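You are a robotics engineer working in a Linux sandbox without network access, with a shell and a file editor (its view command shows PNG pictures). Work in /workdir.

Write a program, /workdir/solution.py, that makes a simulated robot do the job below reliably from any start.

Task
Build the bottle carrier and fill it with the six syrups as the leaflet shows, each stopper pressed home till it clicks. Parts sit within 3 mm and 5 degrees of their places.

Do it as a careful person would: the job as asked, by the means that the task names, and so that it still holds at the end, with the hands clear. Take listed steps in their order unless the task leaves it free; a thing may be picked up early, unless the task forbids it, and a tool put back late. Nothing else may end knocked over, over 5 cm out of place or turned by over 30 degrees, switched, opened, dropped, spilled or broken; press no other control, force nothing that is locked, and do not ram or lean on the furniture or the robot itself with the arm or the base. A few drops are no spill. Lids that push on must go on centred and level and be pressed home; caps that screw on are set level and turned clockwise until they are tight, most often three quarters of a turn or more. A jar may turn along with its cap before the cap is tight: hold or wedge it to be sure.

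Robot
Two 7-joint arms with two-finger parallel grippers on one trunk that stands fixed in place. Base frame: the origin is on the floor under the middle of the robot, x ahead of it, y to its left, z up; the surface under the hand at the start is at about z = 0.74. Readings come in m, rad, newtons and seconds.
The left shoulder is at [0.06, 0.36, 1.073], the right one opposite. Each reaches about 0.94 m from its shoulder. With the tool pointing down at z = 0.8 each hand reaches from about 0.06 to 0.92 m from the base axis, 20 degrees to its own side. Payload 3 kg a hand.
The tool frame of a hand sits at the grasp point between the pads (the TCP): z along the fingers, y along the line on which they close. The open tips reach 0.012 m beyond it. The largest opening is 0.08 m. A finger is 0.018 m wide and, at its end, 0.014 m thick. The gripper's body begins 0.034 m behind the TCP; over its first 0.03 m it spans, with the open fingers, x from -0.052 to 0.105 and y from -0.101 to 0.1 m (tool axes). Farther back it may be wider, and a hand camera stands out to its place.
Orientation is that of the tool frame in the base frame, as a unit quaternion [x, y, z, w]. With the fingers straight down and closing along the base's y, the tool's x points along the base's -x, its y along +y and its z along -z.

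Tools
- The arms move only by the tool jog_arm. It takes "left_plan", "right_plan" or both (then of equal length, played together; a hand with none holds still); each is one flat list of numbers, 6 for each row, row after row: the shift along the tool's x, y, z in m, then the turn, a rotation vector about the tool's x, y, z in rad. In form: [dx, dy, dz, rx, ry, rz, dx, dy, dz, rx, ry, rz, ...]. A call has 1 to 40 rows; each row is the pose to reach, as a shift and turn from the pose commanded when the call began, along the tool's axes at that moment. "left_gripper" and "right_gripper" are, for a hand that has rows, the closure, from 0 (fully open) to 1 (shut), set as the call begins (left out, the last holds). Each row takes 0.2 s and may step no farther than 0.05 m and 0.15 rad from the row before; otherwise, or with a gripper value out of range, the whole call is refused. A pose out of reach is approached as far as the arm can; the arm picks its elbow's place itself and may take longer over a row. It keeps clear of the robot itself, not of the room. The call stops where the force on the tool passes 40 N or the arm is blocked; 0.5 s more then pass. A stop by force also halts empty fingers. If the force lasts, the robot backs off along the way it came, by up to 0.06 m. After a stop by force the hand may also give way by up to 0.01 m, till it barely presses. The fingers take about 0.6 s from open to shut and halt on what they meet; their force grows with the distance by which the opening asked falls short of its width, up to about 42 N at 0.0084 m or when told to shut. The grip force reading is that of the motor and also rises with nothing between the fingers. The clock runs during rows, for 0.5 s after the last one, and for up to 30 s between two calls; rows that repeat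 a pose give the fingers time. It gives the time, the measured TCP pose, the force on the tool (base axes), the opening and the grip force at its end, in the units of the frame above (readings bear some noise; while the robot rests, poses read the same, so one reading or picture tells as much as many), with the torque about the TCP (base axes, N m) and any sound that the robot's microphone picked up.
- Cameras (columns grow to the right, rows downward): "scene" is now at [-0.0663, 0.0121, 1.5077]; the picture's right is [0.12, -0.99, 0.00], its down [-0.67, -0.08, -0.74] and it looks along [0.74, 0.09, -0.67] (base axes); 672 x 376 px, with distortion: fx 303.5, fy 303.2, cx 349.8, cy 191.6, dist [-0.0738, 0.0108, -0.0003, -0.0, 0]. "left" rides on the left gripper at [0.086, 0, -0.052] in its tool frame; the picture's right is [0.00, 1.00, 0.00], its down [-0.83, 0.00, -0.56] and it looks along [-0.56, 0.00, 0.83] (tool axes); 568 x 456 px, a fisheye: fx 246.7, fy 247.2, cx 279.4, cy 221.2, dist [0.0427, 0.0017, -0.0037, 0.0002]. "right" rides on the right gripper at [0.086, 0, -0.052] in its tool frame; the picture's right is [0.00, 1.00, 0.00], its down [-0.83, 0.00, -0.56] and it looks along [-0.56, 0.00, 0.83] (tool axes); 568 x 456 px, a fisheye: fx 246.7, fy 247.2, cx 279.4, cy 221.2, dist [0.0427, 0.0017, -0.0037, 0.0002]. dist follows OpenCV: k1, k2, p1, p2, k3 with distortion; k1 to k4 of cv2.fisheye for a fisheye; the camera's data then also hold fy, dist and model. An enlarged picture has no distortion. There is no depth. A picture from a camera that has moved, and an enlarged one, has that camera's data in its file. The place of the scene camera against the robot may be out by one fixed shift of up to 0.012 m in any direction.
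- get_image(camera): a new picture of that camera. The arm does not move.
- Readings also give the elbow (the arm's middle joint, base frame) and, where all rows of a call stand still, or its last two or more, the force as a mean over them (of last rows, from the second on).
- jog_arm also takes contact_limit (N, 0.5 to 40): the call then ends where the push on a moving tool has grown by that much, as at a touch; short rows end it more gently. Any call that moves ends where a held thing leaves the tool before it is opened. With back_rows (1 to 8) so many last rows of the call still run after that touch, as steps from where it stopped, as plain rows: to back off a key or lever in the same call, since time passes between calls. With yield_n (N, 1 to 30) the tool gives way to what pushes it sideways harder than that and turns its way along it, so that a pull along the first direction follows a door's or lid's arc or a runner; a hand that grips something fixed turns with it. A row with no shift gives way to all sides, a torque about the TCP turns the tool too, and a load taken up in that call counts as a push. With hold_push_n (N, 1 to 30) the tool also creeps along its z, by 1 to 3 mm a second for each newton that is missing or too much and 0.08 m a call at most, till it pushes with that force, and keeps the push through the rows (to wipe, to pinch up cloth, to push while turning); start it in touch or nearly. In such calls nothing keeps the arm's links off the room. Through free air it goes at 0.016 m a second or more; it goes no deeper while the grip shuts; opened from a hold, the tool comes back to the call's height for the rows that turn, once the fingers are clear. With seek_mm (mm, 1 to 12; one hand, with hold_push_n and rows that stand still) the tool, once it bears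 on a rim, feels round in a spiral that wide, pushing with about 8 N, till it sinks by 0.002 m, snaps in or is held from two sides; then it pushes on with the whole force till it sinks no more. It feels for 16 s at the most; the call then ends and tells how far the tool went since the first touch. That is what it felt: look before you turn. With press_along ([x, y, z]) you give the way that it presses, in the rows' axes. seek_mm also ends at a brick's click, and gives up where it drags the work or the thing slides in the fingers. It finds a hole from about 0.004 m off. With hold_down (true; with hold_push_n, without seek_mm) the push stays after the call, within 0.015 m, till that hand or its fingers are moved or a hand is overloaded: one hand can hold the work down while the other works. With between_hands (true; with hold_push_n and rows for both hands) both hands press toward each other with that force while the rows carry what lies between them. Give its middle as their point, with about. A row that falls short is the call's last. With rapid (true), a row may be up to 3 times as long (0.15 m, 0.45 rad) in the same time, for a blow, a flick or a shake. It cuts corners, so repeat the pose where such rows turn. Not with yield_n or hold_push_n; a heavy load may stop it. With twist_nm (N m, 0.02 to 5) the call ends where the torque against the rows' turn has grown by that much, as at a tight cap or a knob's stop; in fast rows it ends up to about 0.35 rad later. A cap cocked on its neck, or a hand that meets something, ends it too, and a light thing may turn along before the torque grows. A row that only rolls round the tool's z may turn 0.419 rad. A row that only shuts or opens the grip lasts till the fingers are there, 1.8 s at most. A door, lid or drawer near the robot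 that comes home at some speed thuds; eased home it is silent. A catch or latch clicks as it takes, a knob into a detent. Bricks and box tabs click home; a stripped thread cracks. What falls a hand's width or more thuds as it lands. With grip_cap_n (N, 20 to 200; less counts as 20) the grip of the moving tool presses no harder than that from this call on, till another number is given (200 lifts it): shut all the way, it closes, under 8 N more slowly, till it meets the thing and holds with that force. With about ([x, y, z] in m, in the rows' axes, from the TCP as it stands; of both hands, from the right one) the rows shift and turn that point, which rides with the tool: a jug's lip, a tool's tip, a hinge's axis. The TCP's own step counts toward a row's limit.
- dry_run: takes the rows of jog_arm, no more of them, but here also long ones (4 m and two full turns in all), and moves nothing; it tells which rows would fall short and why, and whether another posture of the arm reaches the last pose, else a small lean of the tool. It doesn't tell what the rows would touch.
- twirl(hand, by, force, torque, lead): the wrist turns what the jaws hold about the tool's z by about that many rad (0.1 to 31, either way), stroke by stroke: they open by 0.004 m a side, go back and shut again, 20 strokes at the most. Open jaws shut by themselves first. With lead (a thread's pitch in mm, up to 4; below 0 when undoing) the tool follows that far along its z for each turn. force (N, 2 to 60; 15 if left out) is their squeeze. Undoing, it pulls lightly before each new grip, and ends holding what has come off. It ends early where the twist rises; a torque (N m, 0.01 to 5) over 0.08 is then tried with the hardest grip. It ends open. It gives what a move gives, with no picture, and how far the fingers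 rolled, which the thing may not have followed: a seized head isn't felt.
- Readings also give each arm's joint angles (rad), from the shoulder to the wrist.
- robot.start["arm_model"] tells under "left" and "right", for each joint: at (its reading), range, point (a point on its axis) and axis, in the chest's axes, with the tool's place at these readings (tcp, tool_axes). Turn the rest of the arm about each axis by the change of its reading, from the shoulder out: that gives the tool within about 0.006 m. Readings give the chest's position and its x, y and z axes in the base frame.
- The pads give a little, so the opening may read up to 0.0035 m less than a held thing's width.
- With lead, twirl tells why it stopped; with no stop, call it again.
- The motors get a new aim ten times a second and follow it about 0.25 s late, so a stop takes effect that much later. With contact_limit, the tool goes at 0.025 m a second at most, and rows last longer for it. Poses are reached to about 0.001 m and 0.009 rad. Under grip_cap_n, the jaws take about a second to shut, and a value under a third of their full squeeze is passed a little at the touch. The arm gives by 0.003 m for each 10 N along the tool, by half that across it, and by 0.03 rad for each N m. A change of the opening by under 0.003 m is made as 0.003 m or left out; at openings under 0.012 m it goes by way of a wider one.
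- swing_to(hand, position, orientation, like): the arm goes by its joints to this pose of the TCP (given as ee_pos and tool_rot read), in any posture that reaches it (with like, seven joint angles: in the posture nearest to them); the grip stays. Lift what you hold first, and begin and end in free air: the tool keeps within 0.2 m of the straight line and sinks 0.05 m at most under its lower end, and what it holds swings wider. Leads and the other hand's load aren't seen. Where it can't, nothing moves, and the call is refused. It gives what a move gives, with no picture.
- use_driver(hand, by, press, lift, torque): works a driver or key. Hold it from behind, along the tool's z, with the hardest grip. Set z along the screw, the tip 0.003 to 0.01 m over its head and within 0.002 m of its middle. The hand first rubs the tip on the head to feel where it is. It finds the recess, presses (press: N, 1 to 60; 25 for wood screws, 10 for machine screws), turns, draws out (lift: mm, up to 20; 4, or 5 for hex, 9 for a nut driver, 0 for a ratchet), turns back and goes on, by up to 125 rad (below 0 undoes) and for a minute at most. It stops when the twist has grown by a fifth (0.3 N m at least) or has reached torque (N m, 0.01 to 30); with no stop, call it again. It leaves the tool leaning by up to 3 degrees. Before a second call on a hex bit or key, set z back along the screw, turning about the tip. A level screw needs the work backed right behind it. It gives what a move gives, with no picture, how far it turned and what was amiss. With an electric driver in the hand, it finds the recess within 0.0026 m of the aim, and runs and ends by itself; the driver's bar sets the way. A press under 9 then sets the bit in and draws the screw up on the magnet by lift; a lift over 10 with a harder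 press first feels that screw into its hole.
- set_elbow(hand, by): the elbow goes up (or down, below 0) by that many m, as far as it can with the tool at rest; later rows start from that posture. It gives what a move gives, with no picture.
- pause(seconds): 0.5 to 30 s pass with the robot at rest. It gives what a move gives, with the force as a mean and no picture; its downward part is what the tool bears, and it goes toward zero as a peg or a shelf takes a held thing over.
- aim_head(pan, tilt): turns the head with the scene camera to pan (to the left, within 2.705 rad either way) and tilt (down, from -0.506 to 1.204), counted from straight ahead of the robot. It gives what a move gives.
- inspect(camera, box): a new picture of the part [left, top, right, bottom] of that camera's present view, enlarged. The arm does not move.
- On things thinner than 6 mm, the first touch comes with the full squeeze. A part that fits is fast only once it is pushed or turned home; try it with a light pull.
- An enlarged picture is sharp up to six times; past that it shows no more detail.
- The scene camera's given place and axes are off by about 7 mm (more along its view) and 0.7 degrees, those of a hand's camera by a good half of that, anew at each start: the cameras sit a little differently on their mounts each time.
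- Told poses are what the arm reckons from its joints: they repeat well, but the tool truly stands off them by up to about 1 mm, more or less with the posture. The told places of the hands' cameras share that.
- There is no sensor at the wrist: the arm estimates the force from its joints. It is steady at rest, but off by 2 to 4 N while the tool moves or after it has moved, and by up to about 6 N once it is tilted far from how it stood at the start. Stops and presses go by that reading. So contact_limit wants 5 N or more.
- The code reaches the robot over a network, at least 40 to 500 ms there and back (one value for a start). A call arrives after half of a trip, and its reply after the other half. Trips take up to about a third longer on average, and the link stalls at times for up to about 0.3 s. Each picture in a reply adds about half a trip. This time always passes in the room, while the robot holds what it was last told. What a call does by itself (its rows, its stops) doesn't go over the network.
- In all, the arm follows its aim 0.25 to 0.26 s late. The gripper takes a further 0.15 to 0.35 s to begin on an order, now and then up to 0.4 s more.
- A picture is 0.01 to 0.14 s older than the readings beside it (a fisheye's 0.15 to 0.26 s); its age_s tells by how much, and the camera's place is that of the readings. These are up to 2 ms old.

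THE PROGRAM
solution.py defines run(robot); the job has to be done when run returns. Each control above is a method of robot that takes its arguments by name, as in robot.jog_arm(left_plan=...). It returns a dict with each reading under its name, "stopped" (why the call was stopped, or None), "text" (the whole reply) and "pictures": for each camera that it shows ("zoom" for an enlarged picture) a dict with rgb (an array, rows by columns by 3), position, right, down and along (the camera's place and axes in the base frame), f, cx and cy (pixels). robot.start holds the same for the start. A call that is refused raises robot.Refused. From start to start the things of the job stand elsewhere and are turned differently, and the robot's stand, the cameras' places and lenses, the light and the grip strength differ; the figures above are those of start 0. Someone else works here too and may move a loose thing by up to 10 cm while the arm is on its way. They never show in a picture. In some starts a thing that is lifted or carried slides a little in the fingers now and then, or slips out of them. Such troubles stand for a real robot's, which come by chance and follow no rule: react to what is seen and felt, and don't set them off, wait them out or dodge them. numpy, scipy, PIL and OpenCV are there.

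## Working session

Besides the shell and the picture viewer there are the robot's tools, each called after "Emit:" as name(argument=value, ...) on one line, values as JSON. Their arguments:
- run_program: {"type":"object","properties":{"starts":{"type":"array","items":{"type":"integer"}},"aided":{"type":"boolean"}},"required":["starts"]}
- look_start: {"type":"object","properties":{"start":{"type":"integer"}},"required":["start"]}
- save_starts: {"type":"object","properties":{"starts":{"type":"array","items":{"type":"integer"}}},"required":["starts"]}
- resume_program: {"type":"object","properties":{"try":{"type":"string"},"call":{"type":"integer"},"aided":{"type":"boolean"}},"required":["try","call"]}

Start 0 reads:
clock: 0.0
left_ee_pos: [0.5612, 0.3638, 1.048]
left_tool_rot: [0.001, 1.0, 0.0, 0.0]
left_force: [0.0, 0.0, 0.0]
left_ft_torque: [0.0, 0.0, 0.0]
left_finger_gap: 0.0801
left_finger_force: 0.1
left_joint angles: [-0.033, -0.112, 0.026, 2.262, 0.003, 0.991, -0.01]
left_elbow: [0.1069, 0.359, 1.396]
right_ee_pos: [0.5514, -0.1647, 1.0846]
right_tool_rot: [-0.001, 1.0, -0.001, 0.0]
right_force: [0.0, 0.0, 0.0]
right_ft_torque: [0.0, 0.0, 0.0]
right_finger_gap: 0.0801
right_finger_force: 0.0
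right_joint angles: [0.293, -0.066, 0.084, 2.112, 0.005, 1.096, 0.374]
right_elbow: [0.117, -0.3361, 1.394]
chest position: [-0.0001, 0.0, 1.073]
chest axes: [[1.0, 0.0, 0.0], [0.0, 1.0, 0.0], [0.0, 0.0, 1.0]]
head pan, tilt: [0.122, 0.735]
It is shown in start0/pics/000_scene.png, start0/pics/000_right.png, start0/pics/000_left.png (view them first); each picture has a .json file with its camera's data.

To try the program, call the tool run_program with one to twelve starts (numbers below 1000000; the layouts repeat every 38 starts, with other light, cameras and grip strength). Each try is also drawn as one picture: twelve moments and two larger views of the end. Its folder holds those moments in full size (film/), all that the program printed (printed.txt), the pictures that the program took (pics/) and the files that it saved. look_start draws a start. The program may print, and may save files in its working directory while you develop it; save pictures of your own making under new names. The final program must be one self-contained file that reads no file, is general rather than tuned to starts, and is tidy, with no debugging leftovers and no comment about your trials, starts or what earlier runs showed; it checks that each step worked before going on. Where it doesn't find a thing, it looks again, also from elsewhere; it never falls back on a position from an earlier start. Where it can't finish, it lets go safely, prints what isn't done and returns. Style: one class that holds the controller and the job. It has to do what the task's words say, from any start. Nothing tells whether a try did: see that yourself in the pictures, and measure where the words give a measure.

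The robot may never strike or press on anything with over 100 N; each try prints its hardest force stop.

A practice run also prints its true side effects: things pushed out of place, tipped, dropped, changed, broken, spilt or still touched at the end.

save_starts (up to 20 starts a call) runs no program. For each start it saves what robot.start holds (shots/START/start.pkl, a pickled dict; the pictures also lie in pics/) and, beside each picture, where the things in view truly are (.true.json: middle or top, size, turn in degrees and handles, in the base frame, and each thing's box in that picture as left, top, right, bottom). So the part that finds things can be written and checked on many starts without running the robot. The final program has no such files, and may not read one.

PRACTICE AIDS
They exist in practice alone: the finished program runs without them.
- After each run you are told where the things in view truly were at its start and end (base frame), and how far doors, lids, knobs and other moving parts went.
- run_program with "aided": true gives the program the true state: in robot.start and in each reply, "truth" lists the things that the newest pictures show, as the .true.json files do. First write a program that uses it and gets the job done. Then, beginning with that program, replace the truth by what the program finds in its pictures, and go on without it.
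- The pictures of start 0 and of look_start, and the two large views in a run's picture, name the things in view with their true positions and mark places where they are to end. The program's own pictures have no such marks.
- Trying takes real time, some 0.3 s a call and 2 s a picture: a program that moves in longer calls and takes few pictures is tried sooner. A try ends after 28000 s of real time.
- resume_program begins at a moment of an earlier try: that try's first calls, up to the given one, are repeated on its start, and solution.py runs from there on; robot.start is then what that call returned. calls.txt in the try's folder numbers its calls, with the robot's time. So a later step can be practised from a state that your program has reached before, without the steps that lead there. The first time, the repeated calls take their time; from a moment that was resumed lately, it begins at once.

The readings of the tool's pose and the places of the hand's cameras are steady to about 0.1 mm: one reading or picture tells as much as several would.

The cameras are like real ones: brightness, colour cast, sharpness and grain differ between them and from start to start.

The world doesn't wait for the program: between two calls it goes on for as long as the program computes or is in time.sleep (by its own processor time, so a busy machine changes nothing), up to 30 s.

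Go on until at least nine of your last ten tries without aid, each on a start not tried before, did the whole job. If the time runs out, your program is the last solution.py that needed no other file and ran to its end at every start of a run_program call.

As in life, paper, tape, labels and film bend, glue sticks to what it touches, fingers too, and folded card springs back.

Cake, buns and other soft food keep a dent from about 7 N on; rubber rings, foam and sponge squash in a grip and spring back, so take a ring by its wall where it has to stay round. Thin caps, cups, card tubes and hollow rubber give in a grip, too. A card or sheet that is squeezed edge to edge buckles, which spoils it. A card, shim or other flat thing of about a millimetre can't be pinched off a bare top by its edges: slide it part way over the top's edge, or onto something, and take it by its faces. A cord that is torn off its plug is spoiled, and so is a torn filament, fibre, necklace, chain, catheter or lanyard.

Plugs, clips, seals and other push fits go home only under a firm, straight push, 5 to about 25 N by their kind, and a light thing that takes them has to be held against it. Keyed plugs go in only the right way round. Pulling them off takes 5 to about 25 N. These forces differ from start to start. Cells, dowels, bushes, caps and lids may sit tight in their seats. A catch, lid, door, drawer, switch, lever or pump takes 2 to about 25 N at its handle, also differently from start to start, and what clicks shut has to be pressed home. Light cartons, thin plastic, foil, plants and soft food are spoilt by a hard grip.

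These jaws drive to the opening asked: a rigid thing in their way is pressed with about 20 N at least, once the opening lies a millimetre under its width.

```bash
cd /workdir; ls -laR . | head -50; cat start0/pics/*.json; nproc; free -g; python3 -c "import cv2, numpy, scipy; print(cv2.__version__, numpy.__version__, scipy.__version__)"
```

```text
.:
total 16
drwxr-xr-x  4 agent agent 4096 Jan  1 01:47 .
drwxr-xr-x 22 root  root  4096 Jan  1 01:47 ..
drwxr-xr-x  2 agent agent 4096 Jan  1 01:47 pics
drwxr-xr-x  3 agent agent 4096 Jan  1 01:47 start0

./pics:
total 8
drwxr-xr-x 2 agent agent 4096 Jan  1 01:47 .
drwxr-xr-x 4 agent agent 4096 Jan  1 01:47 ..

./start0:
total 12
drwxr-xr-x 3 agent agent 4096 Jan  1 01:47 .
drwxr-xr-x 4 agent agent 4096 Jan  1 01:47 ..
drwxr-xr-x 2 agent agent 4096 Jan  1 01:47 pics

./start0/pics:
total 1116
drwxr-xr-x 2 agent agent   4096 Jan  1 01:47 .
drwxr-xr-x 3 agent agent   4096 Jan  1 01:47 ..
-rw-r--r-- 1 agent agent    271 Jan  1  1970 000_left.json
-rw-r--r-- 1 agent agent 416277 Jan  1  1970 000_left.png
-rw-r--r-- 1 agent agent    273 Jan  1  1970 000_right.json
-rw-r--r-- 1 agent agent 336562 Jan  1  1970 000_right.png
-rw-r--r-- 1 agent agent    274 Jan  1  1970 000_scene.json
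-rw-r--r-- 1 agent agent 361464 Jan  1  1970 000_scene.png
{"position": [0.4752, 0.3644, 1.0993], "right": [0.0007, 1.0, 0.0009], "down": [0.8271, -0.0011, 0.5622], "along": [0.5622, 0.0003, -0.8271], "f": 246.7, "cx": 279.4, "cy": 221.2, "fy": 247.2, "dist": [0.0427, 0.0017, -0.0037, 0.0002], "model": "fisheye", "age_s": 0.236}{"position": [0.4653, -0.1652, 1.1365], "right": [-0.0016, 1.0, -0.0004], "down": [0.8271, 0.0015, 0.5621], "along": [0.5621, 0.0007, -0.8271], "f": 246.7, "cx": 279.4, "cy": 221.2, "fy": 247.2, "dist": [0.0427, 0.0017, -0.0037, 0.0002], "model": "fisheye", "age_s": 0.237}{"position": [-0.0663, 0.0121, 1.5077], "right": [0.1227, -0.9924, 0.0], "down": [-0.6658, -0.0823, -0.7416], "along": [0.736, 0.091, -0.6708], "f": 303.5, "cx": 349.8, "cy": 191.6, "fy": 303.2, "dist": [-0.0738, 0.0108, -0.0003, -0.0, 0], "model": "radial", "age_s": 0.054}2
               total        used        free      shared  buff/cache   available
Mem:               3           0           3           0           0           3
Swap:              0           0           0
4.12.0 2.3.5 1.16.1
```

View /workdir/start0/pics/000_scene.png

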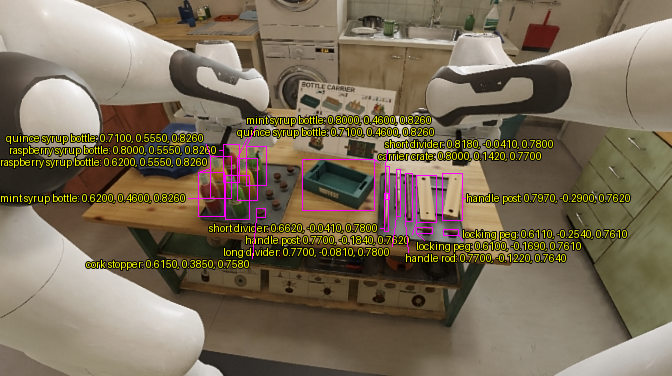

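View /workdir/start0/pics/000_right.png

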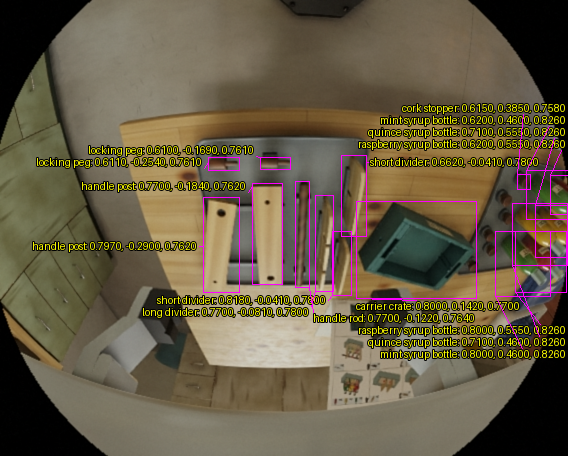

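View /workdir/start0/pics/000_left.png

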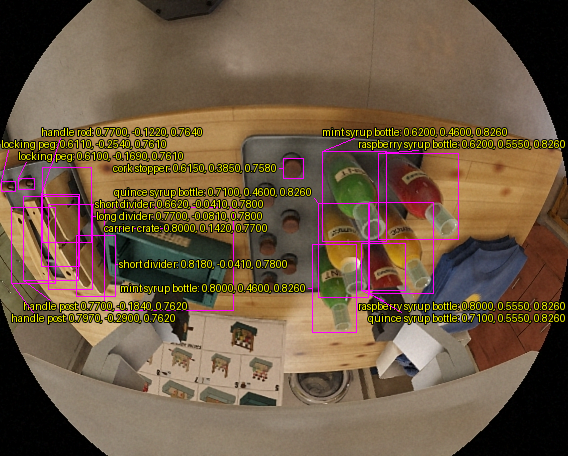

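Emit:
save_starts(starts=[0,1,2,3,4,5,6,7,8,9,10,11,12,13,14,15,16,17,18,19])

```text
shots/0: start.pkl, pics/000_scene.true.json, pics/000_right.true.json, pics/000_left.true.json
shots/1: start.pkl, pics/000_scene.true.json, pics/000_right.true.json, pics/000_left.true.json
shots/2: start.pkl, pics/000_scene.true.json, pics/000_right.true.json, pics/000_left.true.json
shots/3: start.pkl, pics/000_scene.true.json, pics/000_right.true.json, pics/000_left.true.json
shots/4: start.pkl, pics/000_scene.true.json, pics/000_right.true.json, pics/000_left.true.json
shots/5: start.pkl, pics/000_scene.true.json, pics/000_right.true.json, pics/000_left.true.json
shots/6: start.pkl, pics/000_scene.true.json, pics/000_right.true.json, pics/000_left.true.json
shots/7: start.pkl, pics/000_scene.true.json, pics/000_right.true.json, pics/000_left.true.json
shots/8: start.pkl, pics/000_scene.true.json, pics/000_right.true.json, pics/000_left.true.json
shots/9: start.pkl, pics/000_scene.true.json, pics/000_right.true.json, pics/000_left.true.json
shots/10: start.pkl, pics/000_scene.true.json, pics/000_right.true.json, pics/000_left.true.json
shots/11: start.pkl, pics/000_scene.true.json, pics/000_right.true.json, pics/000_left.true.json
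shots/12: start.pkl, pics/000_scene.true.json, pics/000_right.true.json, pics/000_left.true.json
shots/13: start.pkl, pics/000_scene.true.json, pics/000_right.true.json, pics/000_left.true.json
shots/14: start.pkl, pics/000_scene.true.json, pics/000_right.true.json, pics/000_left.true.json
shots/15: start.pkl, pics/000_scene.true.json, pics/000_right.true.json, pics/000_left.true.json
shots/16: start.pkl, pics/000_scene.true.json, pics/000_right.true.json, pics/000_left.true.json
shots/17: start.pkl, pics/000_scene.true.json, pics/000_right.true.json, pics/000_left.true.json
shots/18: start.pkl, pics/000_scene.true.json, pics/000_right.true.json, pics/000_left.true.json
shots/19: start.pkl, pics/000_scene.true.json, pics/000_right.true.json, pics/000_left.true.json
```

```bash
cd /workdir; cat > solution.py <<'EOF'
import numpy as np, json, pickle
def run(robot):
    s = robot.start
    print({k:v for k,v in s.items() if k not in ('pictures',)})
    print(dir(robot))
    r = robot.inspect(camera="scene", box=[285,80,405,160])
    print(r['text'])
    print({k:v for k,v in r['pictures']['zoom'].items() if k!='rgb'}, r['pictures']['zoom']['rgb'].shape)
    r = robot.inspect(camera="scene", box=[290,150,390,220])
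    r = robot.inspect(camera="scene", box=[370,160,480,245])
    r = robot.inspect(camera="scene", box=[190,135,305,230])
    r = robot.inspect(camera="right", box=[190,140,380,310])
    r = robot.inspect(camera="right", box=[340,180,490,310])
    r = robot.inspect(camera="left", box=[230,130,470,340])
EOF
```

```text
(no output)
```

Emit:
run_program(starts=[0], aided=true)

```text
start 0: the program ran to its end; ended at 1 s after 7 calls; force stops 0; side effects: none; picture: runs/002_start0/film.png
truly, at the start (base frame, m): carrier crate middle [0.8, 0.142, 0.77], turned 68.0 degrees; handle post middle [0.77, -0.184, 0.762], turned 0.0 degrees; locking peg middle [0.61, -0.169, 0.761], turned -90.0 degrees; short divider middle [0.662, -0.041, 0.78], turned 0.0 degrees; handle post middle [0.797, -0.29, 0.762], turned 167.0 degrees; locking peg middle [0.611, -0.254, 0.761], turned -90.0 degrees; short divider middle [0.818, -0.041, 0.78], turned 0.0 degrees; long divider middle [0.77, -0.081, 0.78], turned 0.0 degrees; handle rod middle [0.77, -0.122, 0.764], turned 0.0 degrees; raspberry syrup bottle middle [0.62, 0.555, 0.826], turned -90.0 degrees; raspberry syrup bottle middle [0.8, 0.555, 0.826], turned -90.0 degrees; quince syrup bottle middle [0.71, 0.555, 0.826], turned -90.0 degrees; quince syrup bottle middle [0.71, 0.46, 0.826], turned -90.0 degrees; mint syrup bottle middle [0.8, 0.46, 0.826], turned -90.0 degrees; mint syrup bottle middle [0.62, 0.46, 0.826], turned -90.0 degrees; cork stopper middle [0.615, 0.385, 0.758], turned -90.0 degrees
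truly, at the end (base frame, m): carrier crate middle [0.8, 0.142, 0.77], turned 68.0 degrees; handle post middle [0.77, -0.184, 0.762], turned 0.0 degrees; locking peg middle [0.61, -0.169, 0.761], turned -90.0 degrees; short divider middle [0.662, -0.041, 0.78], turned 0.0 degrees; handle post middle [0.797, -0.29, 0.762], turned 167.0 degrees; locking peg middle [0.611, -0.254, 0.761], turned -90.0 degrees; short divider middle [0.818, -0.041, 0.78], turned 0.0 degrees; long divider middle [0.77, -0.081, 0.78], turned 0.0 degrees; handle rod middle [0.77, -0.122, 0.764], turned 0.0 degrees; raspberry syrup bottle middle [0.62, 0.555, 0.826], turned -90.0 degrees; raspberry syrup bottle middle [0.8, 0.555, 0.826], turned -90.0 degrees; quince syrup bottle middle [0.71, 0.555, 0.826], turned -90.0 degrees; quince syrup bottle middle [0.71, 0.46, 0.826], turned -90.0 degrees; mint syrup bottle middle [0.8, 0.46, 0.826], turned -90.0 degrees; mint syrup bottle middle [0.62, 0.46, 0.826], turned -90.0 degrees; cork stopper middle [0.615, 0.385, 0.758], turned -90.0 degrees
k stopper', 'centre': [0.615, 0.385, 0.758], 'size': [0.028, 0.027, 0.029], 'yaw': -90.0, 'tilt': 0, 'foot_top_z': [0.744, 0.773]}], 'arm_model': {'left': {'at': [-0.03334, -0.1117, 0.02566, 2.26195, 0.00314, 0.99187, -0.01047], 'range': [[-2.86234, 2.86234], [-1.72788, 1.72788], [-2.86234, 2.86234], [0.10472, 3.03687], [-2.86234, 2.86234], [-0.57596, 3.12414], [-3.64774, 2.07694]], 'point': [[0.06, 0.36, 0.0], [0.06, 0.36, 0.0], [0.0248, 0.3588, 0.314], [0.1068, 0.3594, 0.3232], [0.4732, 0.3627, 0.182], [0.4732, 0.3627, 0.182], [0.5612, 0.3636, 0.075]], 'axis': [[0.0, 0.0, -1.0], [-0.0333, 0.9994, 0.0], [0.1115, 0.0037, -0.9938], [-0.0078, 1.0, 0.0029], [-0.8368, -0.0081, 0.5475], [-0.0095, 1.0, 0.0003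], [0.0004, -0.0003, 1.0]], 'slides': [False, False, False, False, False, False, False], 'tcp': [0.5611, 0.3636, -0.025], 'tool_axes': [[-1.0, 0.0009, 0.0004], [0.0009, 1.0, 0.0003], [-0.0004, 0.0003, -1.0]]}, 'right': {'at': [0.29356, -0.06562, 0.0836, 2.11098, 0.00541, 1.09694, 0.37333], 'range': [[-2.86234, 2.86234], [-1.72788, 1.72788], [-2.86234, 2.86234], [0.10472, 3.03687], [-2.86234, 2.86234], [-0.57596, 3.12414], [-3.64774, 2.07694]], 'point': [[0.06, -0.36, 0.0], [0.06, -0.36, 0.0], [0.0401, -0.366, 0.3153], [0.1167, -0.3357, 0.3207], [0.4695, -0.1966, 0.2186], [0.4695, -0.1966, 0.2186], [0.5514, -0.1645, 0.1115]], 'axis': [[0.0, 0.0, 1.0], [-0.2893, 0.9572, 0.0], [-0.0628, -0.019, 0.9978], [-0.3681, 0.9298, -0.0055], [0.8279, 0.3251, -0.4571], [-0.3658, 0.9307, -0.0007], [-0.0005, -0.001, -1.0]], 'slides': [False, False, False, False, False, False, False], 'tcp': [0.5513, -0.1646, 0.0115], 'tool_axes': [[-1.0, -0.0012, 0.0005], [-0.0012, 1.0, -0.001], [-0.0005, -0.001, -1.0]]}}}
['Refused', '__class__', '__copy__', '__deepcopy__', '__delattr__', '__dict__', '__dir__', '__doc__', '__eq__', '__firstlineno__', '__format__', '__ge__', '__getattr__', '__getattribute__', '__getstate__', '__gt__', '__hash__', '__init__', '__init_subclass__', '__le__', '__lt__', '__module__', '__ne__', '__new__', '__reduce__', '__reduce_ex__', '__repr__', '__setattr__', '__sizeof__', '__static_attributes__', '__str__', '__subclasshook__', '__weakref__', '_answer', '_n', 'start']
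4.63 times; it has an f, cx and cy of its own
{'position': array([-0.0663,  0.0121,  1.5077]), 'right': array([ 0.1227, -0.9924,  0.    ]), 'down': array([-0.6658, -0.0823, -0.7416]), 'along': array([ 0.736 ,  0.091 , -0.6708]), 'f': 1405.0, 'cx': 358.5, 'cy': 524.1, 'age_s': 0.024} (378, 672, 3)
```

```bash
cd /workdir; ls -R runs | head -60; cat runs/002_start0/printed.txt | head -c 6000; echo; cat runs/002_start0/calls.txt; cat shots/0/pics/000_scene.true.json
```

```text
runs:
002_start0

runs/002_start0:
calls.txt
film
film.png
pics
printed.txt
solution.py

runs/002_start0/film:
00_0s.png
01_0s.png
02_0s.png
03_0s.png
04_0s.png
05_0s.png
06_1s.png
07_1s.png
08_1s.png
09_1s.png
10_1s.png
11_1s.png

runs/002_start0/pics:
000_left.json
000_left.png
000_right.json
000_right.png
000_scene.json
000_scene.png
001_zoom.json
001_zoom.png
002_zoom.json
002_zoom.png
003_zoom.json
003_zoom.png
004_zoom.json
004_zoom.png
005_zoom.json
005_zoom.png
006_zoom.json
006_zoom.png
007_zoom.json
007_zoom.png
{'stopped': None, 'text': 'clock: 0.0\nleft_ee_pos: [0.5612, 0.3638, 1.048]\nleft_tool_rot: [0.001, 1.0, 0.0, 0.0]\nleft_force: [0.0, 0.0, 0.0]\nleft_ft_torque: [0.0, 0.0, 0.0]\nleft_finger_gap: 0.0801\nleft_finger_force: 0.1\nleft_joint angles: [-0.033, -0.112, 0.026, 2.262, 0.003, 0.991, -0.01]\nleft_elbow: [0.1069, 0.359, 1.396]\nright_ee_pos: [0.5514, -0.1647, 1.0846]\nright_tool_rot: [-0.001, 1.0, -0.001, 0.0]\nright_force: [0.0, 0.0, 0.0]\nright_ft_torque: [0.0, 0.0, 0.0]\nright_finger_gap: 0.0801\nright_finger_force: 0.0\nright_joint angles: [0.293, -0.066, 0.084, 2.112, 0.005, 1.096, 0.374]\nright_elbow: [0.117, -0.3361, 1.394]\nchest position: [-0.0001, 0.0, 1.073]\nchest axes: [[1.0, 0.0, 0.0], [0.0, 1.0, 0.0], [0.0, 0.0, 1.0]]\nhead pan, tilt: [0.122, 0.735]', 'clock':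 0.0, 'left_ee_pos': [0.5612, 0.3638, 1.048], 'left_tool_rot': [0.001, 1.0, 0.0, 0.0], 'left_force': [0.0, 0.0, 0.0], 'left_ft_torque': [0.0, 0.0, 0.0], 'left_finger_gap': 0.0801, 'left_finger_force': 0.1, 'left_joint angles': [-0.033, -0.112, 0.026, 2.262, 0.003, 0.991, -0.01], 'left_elbow': [0.1069, 0.359, 1.396], 'right_ee_pos': [0.5514, -0.1647, 1.0846], 'right_tool_rot': [-0.001, 1.0, -0.001, 0.0], 'right_force': [0.0, 0.0, 0.0], 'right_ft_torque': [0.0, 0.0, 0.0], 'right_finger_gap': 0.0801, 'right_finger_force': 0.0, 'right_joint angles': [0.293, -0.066, 0.084, 2.112, 0.005, 1.096, 0.374], 'right_elbow': [0.117, -0.3361, 1.394], 'chest position': [-0.0001, 0.0, 1.073], 'chest axes': [[1.0, 0.0, 0.0], [0.0, 1.0, 0.0], [0.0, 0.0, 1.0]], 'head pan, tilt': [0.122, 0.735], 'truth': [{'name': 'carrier crate', 'centre': [0.8, 0.142, 0.77], 'size': [0.236, 0.138, 0.06], 'yaw': 68.0, 'tilt': 0, 'foot_top_z': [0.74, 0.8]}, {'name': 'handle post', 'centre': [0.77, -0.184, 0.762], 'size': [0.24, 0.05, 0.012], 'yaw': 0.0, 'tilt': 0, 'foot_top_z': [0.756, 0.768]}, {'name': 'locking peg', 'centre': [0.61, -0.169, 0.761], 'size': [0.048, 0.018, 0.018], 'yaw': -90.0, 'tilt': 13, 'foot_top_z': [0.75, 0.771]}, {'name': 'short divider', 'centre': [0.662, -0.041, 0.78], 'size': [0.121, 0.006, 0.072], 'yaw': 0.0, 'tilt': 0, 'foot_top_z': [0.744, 0.816]}, {'name': 'handle post', 'centre': [0.797, -0.29, 0.762], 'size': [0.24, 0.05, 0.012], 'yaw': 167.0, 'tilt': 0, 'foot_top_z': [0.756, 0.768]}, {'name': 'locking peg', 'centre': [0.611, -0.254, 0.761], 'size': [0.048, 0.018, 0.018], 'yaw': -90.0, 'tilt': 13, 'foot_top_z': [0.75, 0.771]}, {'name': 'short divider', 'centre': [0.818, -0.041, 0.78], 'size': [0.121, 0.006, 0.072], 'yaw': 0.0, 'tilt': 0, 'foot_top_z': [0.744, 0.816]}, {'name':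 'long divider', 'centre': [0.77, -0.081, 0.78], 'size': [0.185, 0.006, 0.072], 'yaw': 0.0, 'tilt': 0, 'foot_top_z': [0.744, 0.816]}, {'name': 'handle rod', 'centre': [0.77, -0.122, 0.764], 'size': [0.25, 0.016, 0.016], 'yaw': 0.0, 'tilt': 5, 'foot_top_z': [0.755, 0.773]}, {'name': 'raspberry syrup bottle', 'centre': [0.62, 0.555, 0.826], 'size': [0.054, 0.054, 0.165], 'yaw': -90.0, 'tilt': 0, 'foot_top_z': [0.744, 0.909]}, {'name': 'raspberry syrup bottle', 'centre': [0.8, 0.555, 0.826], 'size': [0.054, 0.054, 0.165], 'yaw': -90.0, 'tilt': 0, 'foot_top_z': [0.744, 0.909]}, {'name': 'quince syrup bottle', 'centre': [0.71, 0.555, 0.826], 'size': [0.054, 0.054, 0.165], 'yaw': -90.0, 'tilt': 0, 'foot_top_z': [0.744, 0.909]}, {'name': 'quince syrup bottle', 'centre': [0.71, 0.46, 0.826], 'size': [0.054, 0.054, 0.165], 'yaw': -90.0, 'tilt': 0, 'foot_top_z': [0.744, 0.909]}, {'name': 'mint syrup bottle', 'centre': [0.8, 0.46, 0.826], 'size': [0.054, 0.054, 0.165], 'yaw': -90.0, 'tilt': 0, 'foot_top_z': [0.744, 0.909]}, {'name': 'mint syrup bottle', 'centre': [0.62, 0.46, 0.826], 'size': [0.054, 0.054, 0.165], 'yaw': -90.0, 'tilt': 0, 'foot_top_z': [0.744, 0.909]}, {'name': 'cork stopper', 'centre': [0.615, 0.385, 0.758], 'size': [0.028, 0.027, 0.029], 'yaw': -90.0, 'tilt': 0, 'foot_top_z': [0.744, 0.773]}], 'arm_model': {'left': {'at': [-0.03334, -0.1117, 0.02566, 2.26195, 0.00314, 0.99187, -0.01047], 'range': [[-2.86234, 2.86234], [-1.72788, 1.72788], [-2.86234, 2.86234], [0.10472, 3.03687], [-2.86234, 2.86234], [-0.57596, 3.12414], [-3.64774, 2.07694]], 'point': [[0.06, 0.36, 0.0], [0.06, 0.36, 0.0], [0.0248, 0.3588, 0.314], [0.1068, 0.3594, 0.3232], [0.4732, 0.3627, 0.182], [0.4732, 0.3627, 0.182], [0.5612, 0.3636, 0.075]], 'axis': [[0.0, 0.0, -1.0], [-0.0333, 0.9994, 0.0],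 [0.1115, 0.0037, -0.9938], [-0.0078, 1.0, 0.0029], [-0.8368, -0.0081, 0.5475], [-0.0095, 1.0, 0.0003], [0.0004, -0.0003, 1.0]], 'slides': [False, False, False, False, False, False, False], 'tcp': [0.5611, 0.3636, -0.025], 'tool_axes': [[-1.0, 0.0009, 0.0004], [0.0009, 1.0, 0.0003], [-0.0004, 0.0003, -1.0]]}, 'right': {'at': [0.29356, -0.06562, 0.0836, 2.11098, 0.00541, 1.09694, 0.37333], 'range': [[-2.86234, 2.86234], [-1.72788, 1.72788], [-2.86234, 2.86234], [0.10472, 3.03687], [-2.86234, 2.86234], [-0.57596, 3.12414], [-3.64774, 2.07694]], 'point': [[0.06, -0.36, 0.0], [0.06, -0.36, 0.0], [0.0401, -0.366, 0.3153], [0.1167, -0.3357, 0.3207], [0.4695, -0.1966, 0.2186], [0.4695, -0.1966, 0.2186], [0.5514, -0.1645, 0.1115]], 'axis': [[0.0, 0.0, 1.0], [-0.2893, 0.9572, 0.0], [-0.0628, -0.019, 0.9978], [-0.3681, 0.9298, -0.0055], [0.8279, 0.3251, -0.4571], [-0.3658, 0.9307, -0.0007], [-0.0005, -0.001, -1.0]], 'slides': [False, False, False, False, False, False, False], 'tcp': [0.5513, -0.1646, 0.0115], 'tool_axes': [[-1.0, -0.0012, 0.0005], [-0.0012, 1.0, -0.001], [-0.0005, -0.001, -1.0]]}}}
['Refused', '__class__', '__copy__', '__deepcopy__', '__delattr__', '__dict__', '__dir__', '__doc__', '__eq__', '__firstlineno__', '__format__', '__ge__', '__getattr__', '__getattribute__', '__getstate__', '__gt__', '__hash__', '__init__', '__init_subclass__', '__le__', '__lt__', '__module__', '__ne__', '__new__', '__reduce__', '__reduce_ex__', '__repr__', '__setattr__', '__sizeof__', '__static_attributes__', '__str__', '__subclasshook__', '__weakref__', '_answer', '_n', 'start']
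4.63 times; it ha
1 0.1 s inspect
2 0.2 s inspect
3 0.3 s inspect
4 0.4 s inspect
5 0.6 s inspect
6 0.7 s inspect
7 0.8 s inspect
{"time_s": 0.0, "things": [{"name": "carrier crate", "centre": [0.8, 0.142, 0.77], "size": [0.236, 0.138, 0.06], "yaw": 68.0, "tilt": 0, "foot_top_z": [0.74, 0.8], "box": [302, 159, 374, 210]}, {"name": "handle post", "centre": [0.77, -0.184, 0.762], "size": [0.24, 0.05, 0.012], "yaw": 0.0, "tilt": 0, "foot_top_z": [0.756, 0.768], "box": [416, 175, 436, 222]}, {"name": "locking peg", "centre": [0.61, -0.169, 0.761], "size": [0.048, 0.018, 0.018], "yaw": -90.0, "tilt": 13, "foot_top_z": [0.75, 0.771], "box": [416, 227, 432, 233]}, {"name": "short divider", "centre": [0.662, -0.041, 0.78], "size": [0.121, 0.006, 0.072], "yaw": 0.0, "tilt": 0, "foot_top_z": [0.744, 0.816], "box": [384, 193, 388, 231]}, {"name": "handle post", "centre": [0.797, -0.29, 0.762], "size": [0.24, 0.05, 0.012], "yaw": 167.0, "tilt": 0, "foot_top_z": [0.756, 0.768], "box": [442, 173, 462, 220]}, {"name": "locking peg", "centre": [0.611, -0.254, 0.761], "size": [0.048, 0.018, 0.018], "yaw": -90.0, "tilt": 13, "foot_top_z": [0.75, 0.771], "box": [443, 229, 458, 235]}, {"name": "short divider", "centre": [0.818, -0.041, 0.78], "size": [0.121, 0.006, 0.072], "yaw": 0.0, "tilt": 0, "foot_top_z": [0.744, 0.816], "box": [385, 166, 389, 199]}, {"name": "long divider", "centre": [0.77, -0.081, 0.78], "size": [0.185, 0.006, 0.072], "yaw": 0.0, "tilt": 0, "foot_top_z": [0.744, 0.816], "box": [396, 169, 400, 216]}, {"name": "handle rod", "centre": [0.77, -0.122, 0.764], "size": [0.25, 0.016, 0.016], "yaw": 0.0, "tilt": 5, "foot_top_z": [0.755, 0.773], "box": [405, 173, 412, 221]}, {"name": "raspberry syrup bottle", "centre": [0.62, 0.555, 0.826], "size": [0.054, 0.054, 0.165], "yaw":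 -90.0, "tilt": 0, "foot_top_z": [0.744, 0.909], "box": [198, 172, 224, 216]}, {"name": "raspberry syrup bottle", "centre": [0.8, 0.555, 0.826], "size": [0.054, 0.054, 0.165], "yaw": -90.0, "tilt": 0, "foot_top_z": [0.744, 0.909], "box": [223, 144, 239, 182]}, {"name": "quince syrup bottle", "centre": [0.71, 0.555, 0.826], "size": [0.054, 0.054, 0.165], "yaw": -90.0, "tilt": 0, "foot_top_z": [0.744, 0.909], "box": [210, 156, 231, 198]}, {"name": "quince syrup bottle", "centre": [0.71, 0.46, 0.826], "size": [0.054, 0.054, 0.165], "yaw": -90.0, "tilt": 0, "foot_top_z": [0.744, 0.909], "box": [237, 158, 257, 200]}, {"name": "mint syrup bottle", "centre": [0.8, 0.46, 0.826], "size": [0.054, 0.054, 0.165], "yaw": -90.0, "tilt": 0, "foot_top_z": [0.744, 0.909], "box": [246, 146, 266, 185]}, {"name": "mint syrup bottle", "centre": [0.62, 0.46, 0.826], "size": [0.054, 0.054, 0.165], "yaw": -90.0, "tilt": 0, "foot_top_z": [0.744, 0.909], "box": [225, 175, 249, 219]}, {"name": "cork stopper", "centre": [0.615, 0.385, 0.758], "size": [0.028, 0.027, 0.029], "yaw": -90.0, "tilt": 0, "foot_top_z": [0.744, 0.773], "box": [256, 208, 265, 217]}]}
```

View /workdir/runs/002_start0/film.png

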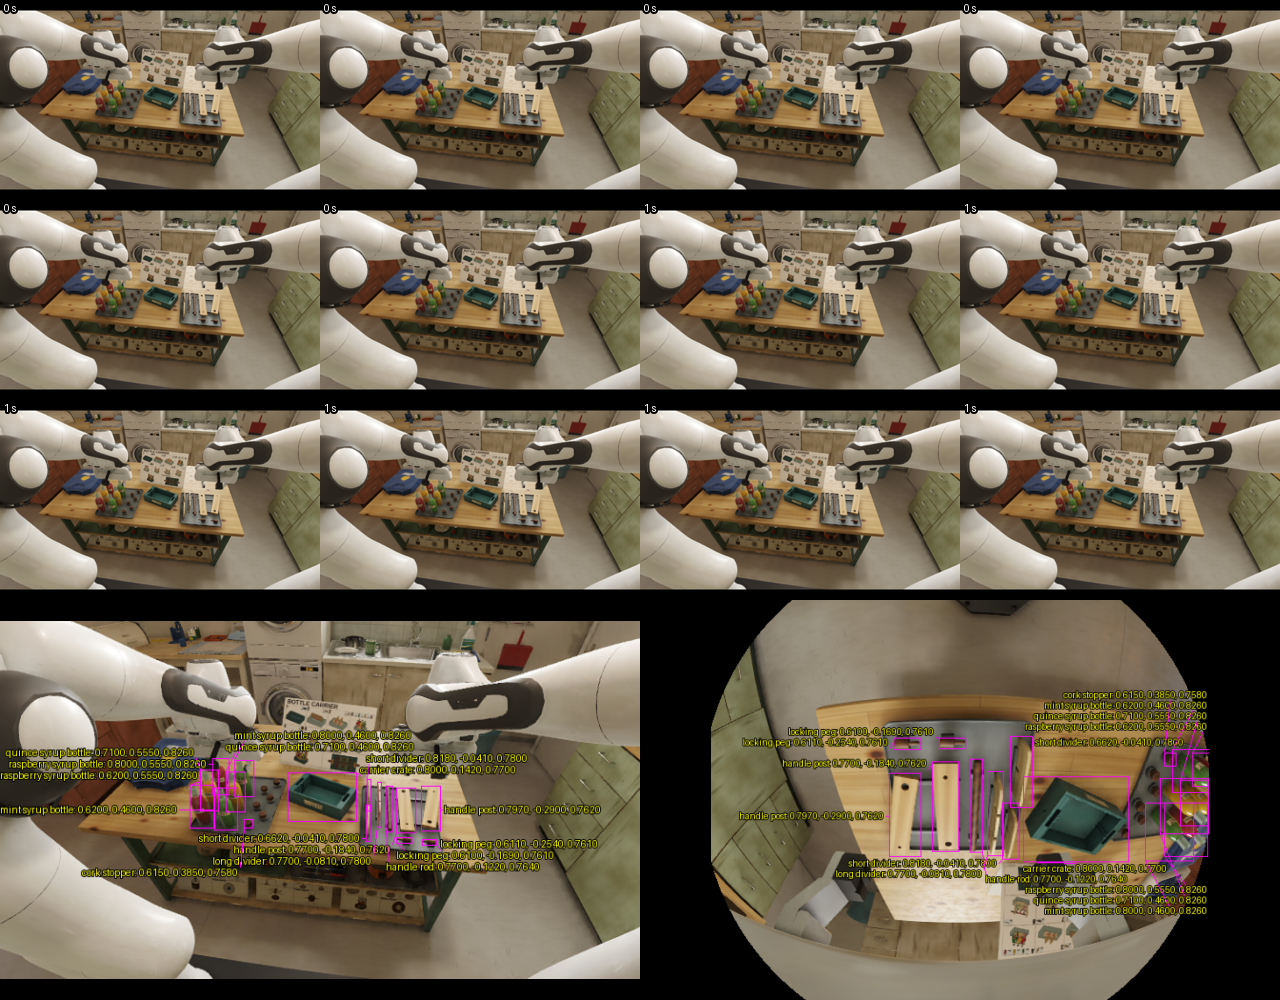

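View /workdir/runs/002_start0/pics/001_zoom.png

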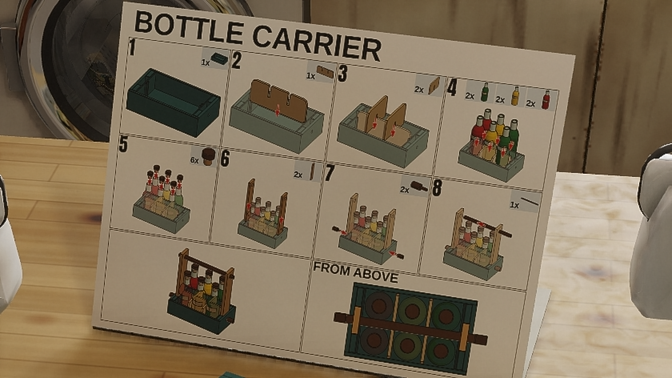

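View /workdir/runs/002_start0/pics/002_zoom.png

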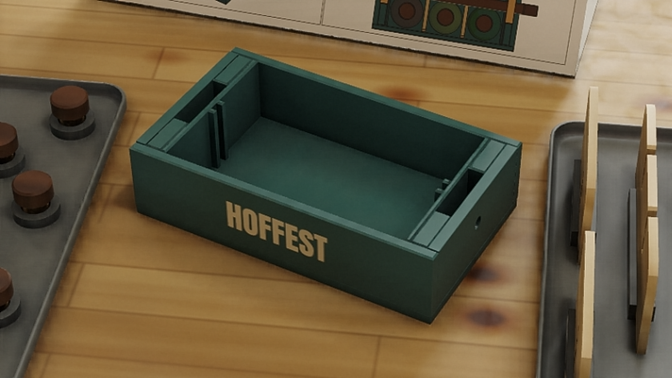

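View /workdir/runs/002_start0/pics/003_zoom.png

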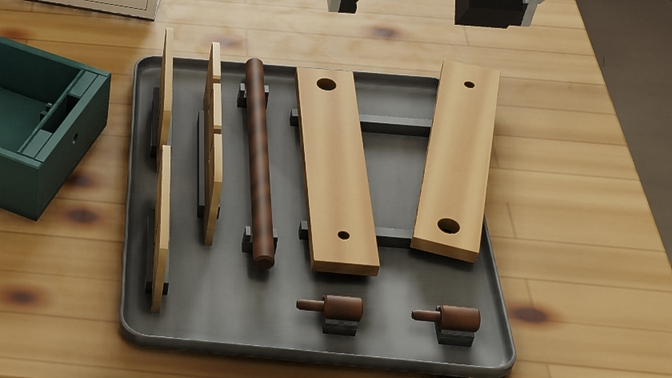

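View /workdir/runs/002_start0/pics/004_zoom.png

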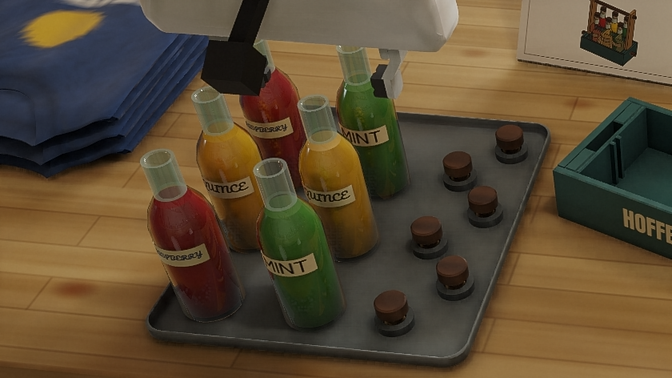

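View /workdir/runs/002_start0/pics/005_zoom.png

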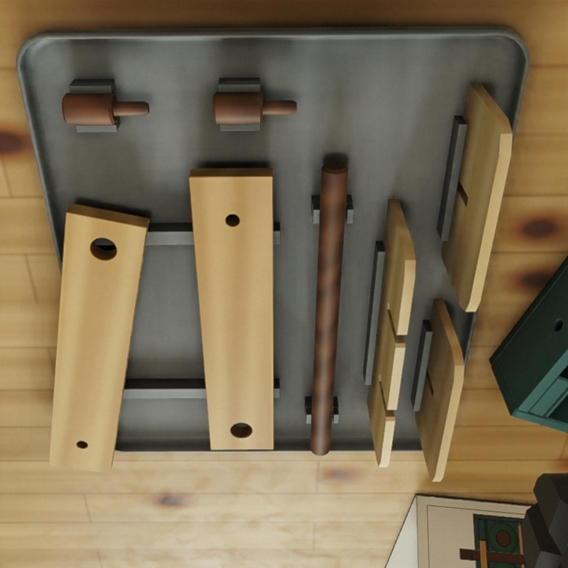

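View /workdir/runs/002_start0/pics/006_zoom.png

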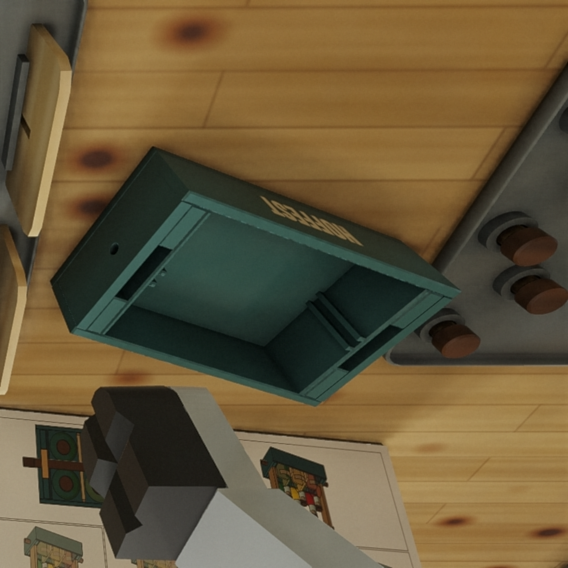

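```bash
cd /workdir; cat > /tmp/m.py <<'EOF'
import pickle, cv2, numpy as np, json
ims=[]
for s in range(20):
    d=pickle.load(open(f'shots/{s}/start.pkl','rb'))
    im=d['pictures']['scene']['rgb'][40:300,130:560]
    im=cv2.cvtColor(im,cv2.COLOR_RGB2BGR).copy()
    cv2.putText(im,str(s),(5,20),0,0.7,(0,255,255),2)
    ims.append(im)
    print(s,d['left_ee_pos'],d['right_ee_pos'],d['head pan, tilt'],d['chest position'],np.round(d['pictures']['scene']['position'],3), d['pictures']['scene']['f'], d['pictures']['left']['f'], d['pictures']['right']['f'])
rows=[np.hstack(ims[i*4:i*4+4]) for i in range(5)]
cv2.imwrite('/tmp/all.png',np.vstack(rows))
print(d.keys()); print({k:(v if k!='rgb' else v.shape) for k,v in d['pictures']['left'].items()})
EOF
python3 /tmp/m.py; ls shots/0 shots/0/pics
```

```text
0 [0.5612, 0.3638, 1.048] [0.5514, -0.1647, 1.0846] [0.122, 0.735] [-0.0001, 0.0, 1.073] [-0.066  0.012  1.508] 303.5 246.7 246.7
1 [0.5864, 0.2799, 1.0695] [0.5274, -0.2161, 1.0121] [0.094, 0.777] [0.0001, 0.0, 1.0728] [-0.068  0.009  1.504] 291.2 246.7 246.7
2 [0.4781, 0.2872, 1.0653] [0.6606, -0.2087, 1.0833] [0.098, 0.763] [0.0001, 0.0001, 1.073] [-0.068  0.01   1.505] 331.9 246.7 246.7
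3 [0.3239, 0.6865, 0.9945] [0.5485, -0.1664, 1.0011] [0.101, 0.74] [-0.0001, 0.0001, 1.073] [-0.066  0.01   1.507] 319.4 246.7 246.7
4 [0.5039, 0.2715, 1.0687] [0.5918, -0.2773, 1.0245] [0.108, 0.744] [-0.0, -0.0, 1.0731] [-0.067  0.011  1.507] 353.2 246.7 246.7
5 [0.4635, 0.298, 1.1023] [0.5852, -0.118, 1.079] [0.155, 0.754] [0.0, 0.0001, 1.073] [-0.068  0.015  1.506] 288.3 246.7 246.7
6 [0.348, 0.6659, 1.0472] [0.5403, -0.2288, 1.0877] [0.019, 0.74] [-0.0, -0.0, 1.073] [-0.066  0.002  1.507] 287.4 246.7 246.7
7 [0.3455, 0.6679, 0.9981] [0.5452, -0.145, 1.1031] [0.04, 0.717] [0.0, -0.0, 1.0729] [-0.065  0.004  1.51 ] 313.3 246.7 246.7
8 [0.4687, 0.282, 1.1023] [0.5779, -0.204, 1.0307] [0.054, 0.749] [0.0, -0.0, 1.0729] [-0.066  0.005  1.506] 348.3 246.7 246.7
9 [0.3243, 0.6862, 0.9954] [0.5006, -0.1619, 1.011] [0.147, 0.744] [0.0001, -0.0, 1.073] [-0.067  0.014  1.507] 291.7 246.7 246.7
10 [0.627, 0.2615, 1.0073] [0.5321, -0.1957, 1.0543] [0.072, 0.773] [0.0002, 0.0, 1.073] [-0.068  0.007  1.504] 329.5 246.7 246.7
11 [0.4489, 0.302, 1.0744] [0.6431, -0.1996, 1.0649] [0.148, 0.766] [0.0, 0.0001, 1.073] [-0.068  0.014  1.505] 329.9 246.7 246.7
12 [0.3293, 0.6823, 1.0125] [0.6396, -0.1149, 1.0898] [0.138, 0.745] [0.0, -0.0002, 1.0731] [-0.067  0.014  1.507] 292.8 246.7 246.7
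13 [0.5171, 0.4089, 1.0898] [0.5811, -0.1614, 1.0449] [0.089, 0.721] [0.0002, -0.0, 1.073] [-0.065  0.009  1.509] 313.5 246.7 246.7
14 [0.3263, 0.6839, 1.0268] [0.4965, -0.1508, 1.0254] [0.044, 0.714] [-0.0, -0.0001, 1.073] [-0.064  0.004  1.51 ] 283.3 246.7 246.7
15 [0.6182, 0.3083, 1.0274] [0.4789, -0.1924, 1.0141] [0.091, 0.771] [-0.0, 0.0, 1.0732] [-0.068  0.009  1.504] 308.9 246.7 246.7
16 [0.5038, 0.2759, 1.0684] [0.605, -0.2016, 1.1027] [0.113, 0.738] [-0.0, -0.0001, 1.073] [-0.066  0.011  1.507] 309.9 246.7 246.7
17 [0.5555, 0.3014, 1.0652] [0.6314, -0.2002, 1.1005] [0.12, 0.733] [-0.0, 0.0, 1.073] [-0.066  0.012  1.508] 283.7 246.7 246.7
18 [0.6092, 0.3152, 1.0067] [0.6616, -0.2261, 1.0172] [0.131, 0.756] [-0.0001, 0.0002, 1.0728] [-0.067  0.013  1.506] 288.4 246.7 246.7
19 [0.5849, 0.349, 1.0378] [0.542, -0.1112, 1.0733] [0.122, 0.75] [-0.0, -0.0001, 1.0729] [-0.067  0.012  1.506] 356.5 246.7 246.7
dict_keys(['stopped', 'text', 'clock', 'left_ee_pos', 'left_tool_rot', 'left_force', 'left_ft_torque', 'left_finger_gap', 'left_finger_force', 'left_joint angles', 'left_elbow', 'right_ee_pos', 'right_tool_rot', 'right_force', 'right_ft_torque', 'right_finger_gap', 'right_finger_force', 'right_joint angles', 'right_elbow', 'chest position', 'chest axes', 'head pan, tilt', 'pictures', 'arm_model'])
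{'position': array([0.4979, 0.3484, 1.089 ]), 'right': array([1.2e-03, 1.0e+00, 3.0e-04]), 'down': array([ 0.8268, -0.0011,  0.5624]), 'along': array([ 5.624e-01, -4.000e-04, -8.268e-01]), 'f': 246.7, 'cx': 279.4, 'cy': 221.2, 'fy': 247.2, 'dist': array([ 0.0427,  0.0017, -0.0037,  0.0002]), 'model': 'fisheye', 'age_s': 0.198, 'rgb': (456, 568, 3)}
shots/0:
pics
start.pkl

shots/0/pics:
000_left.json
000_left.png
000_left.true.json
000_right.json
000_right.png
000_right.true.json
000_scene.json
000_scene.png
000_scene.true.json
```

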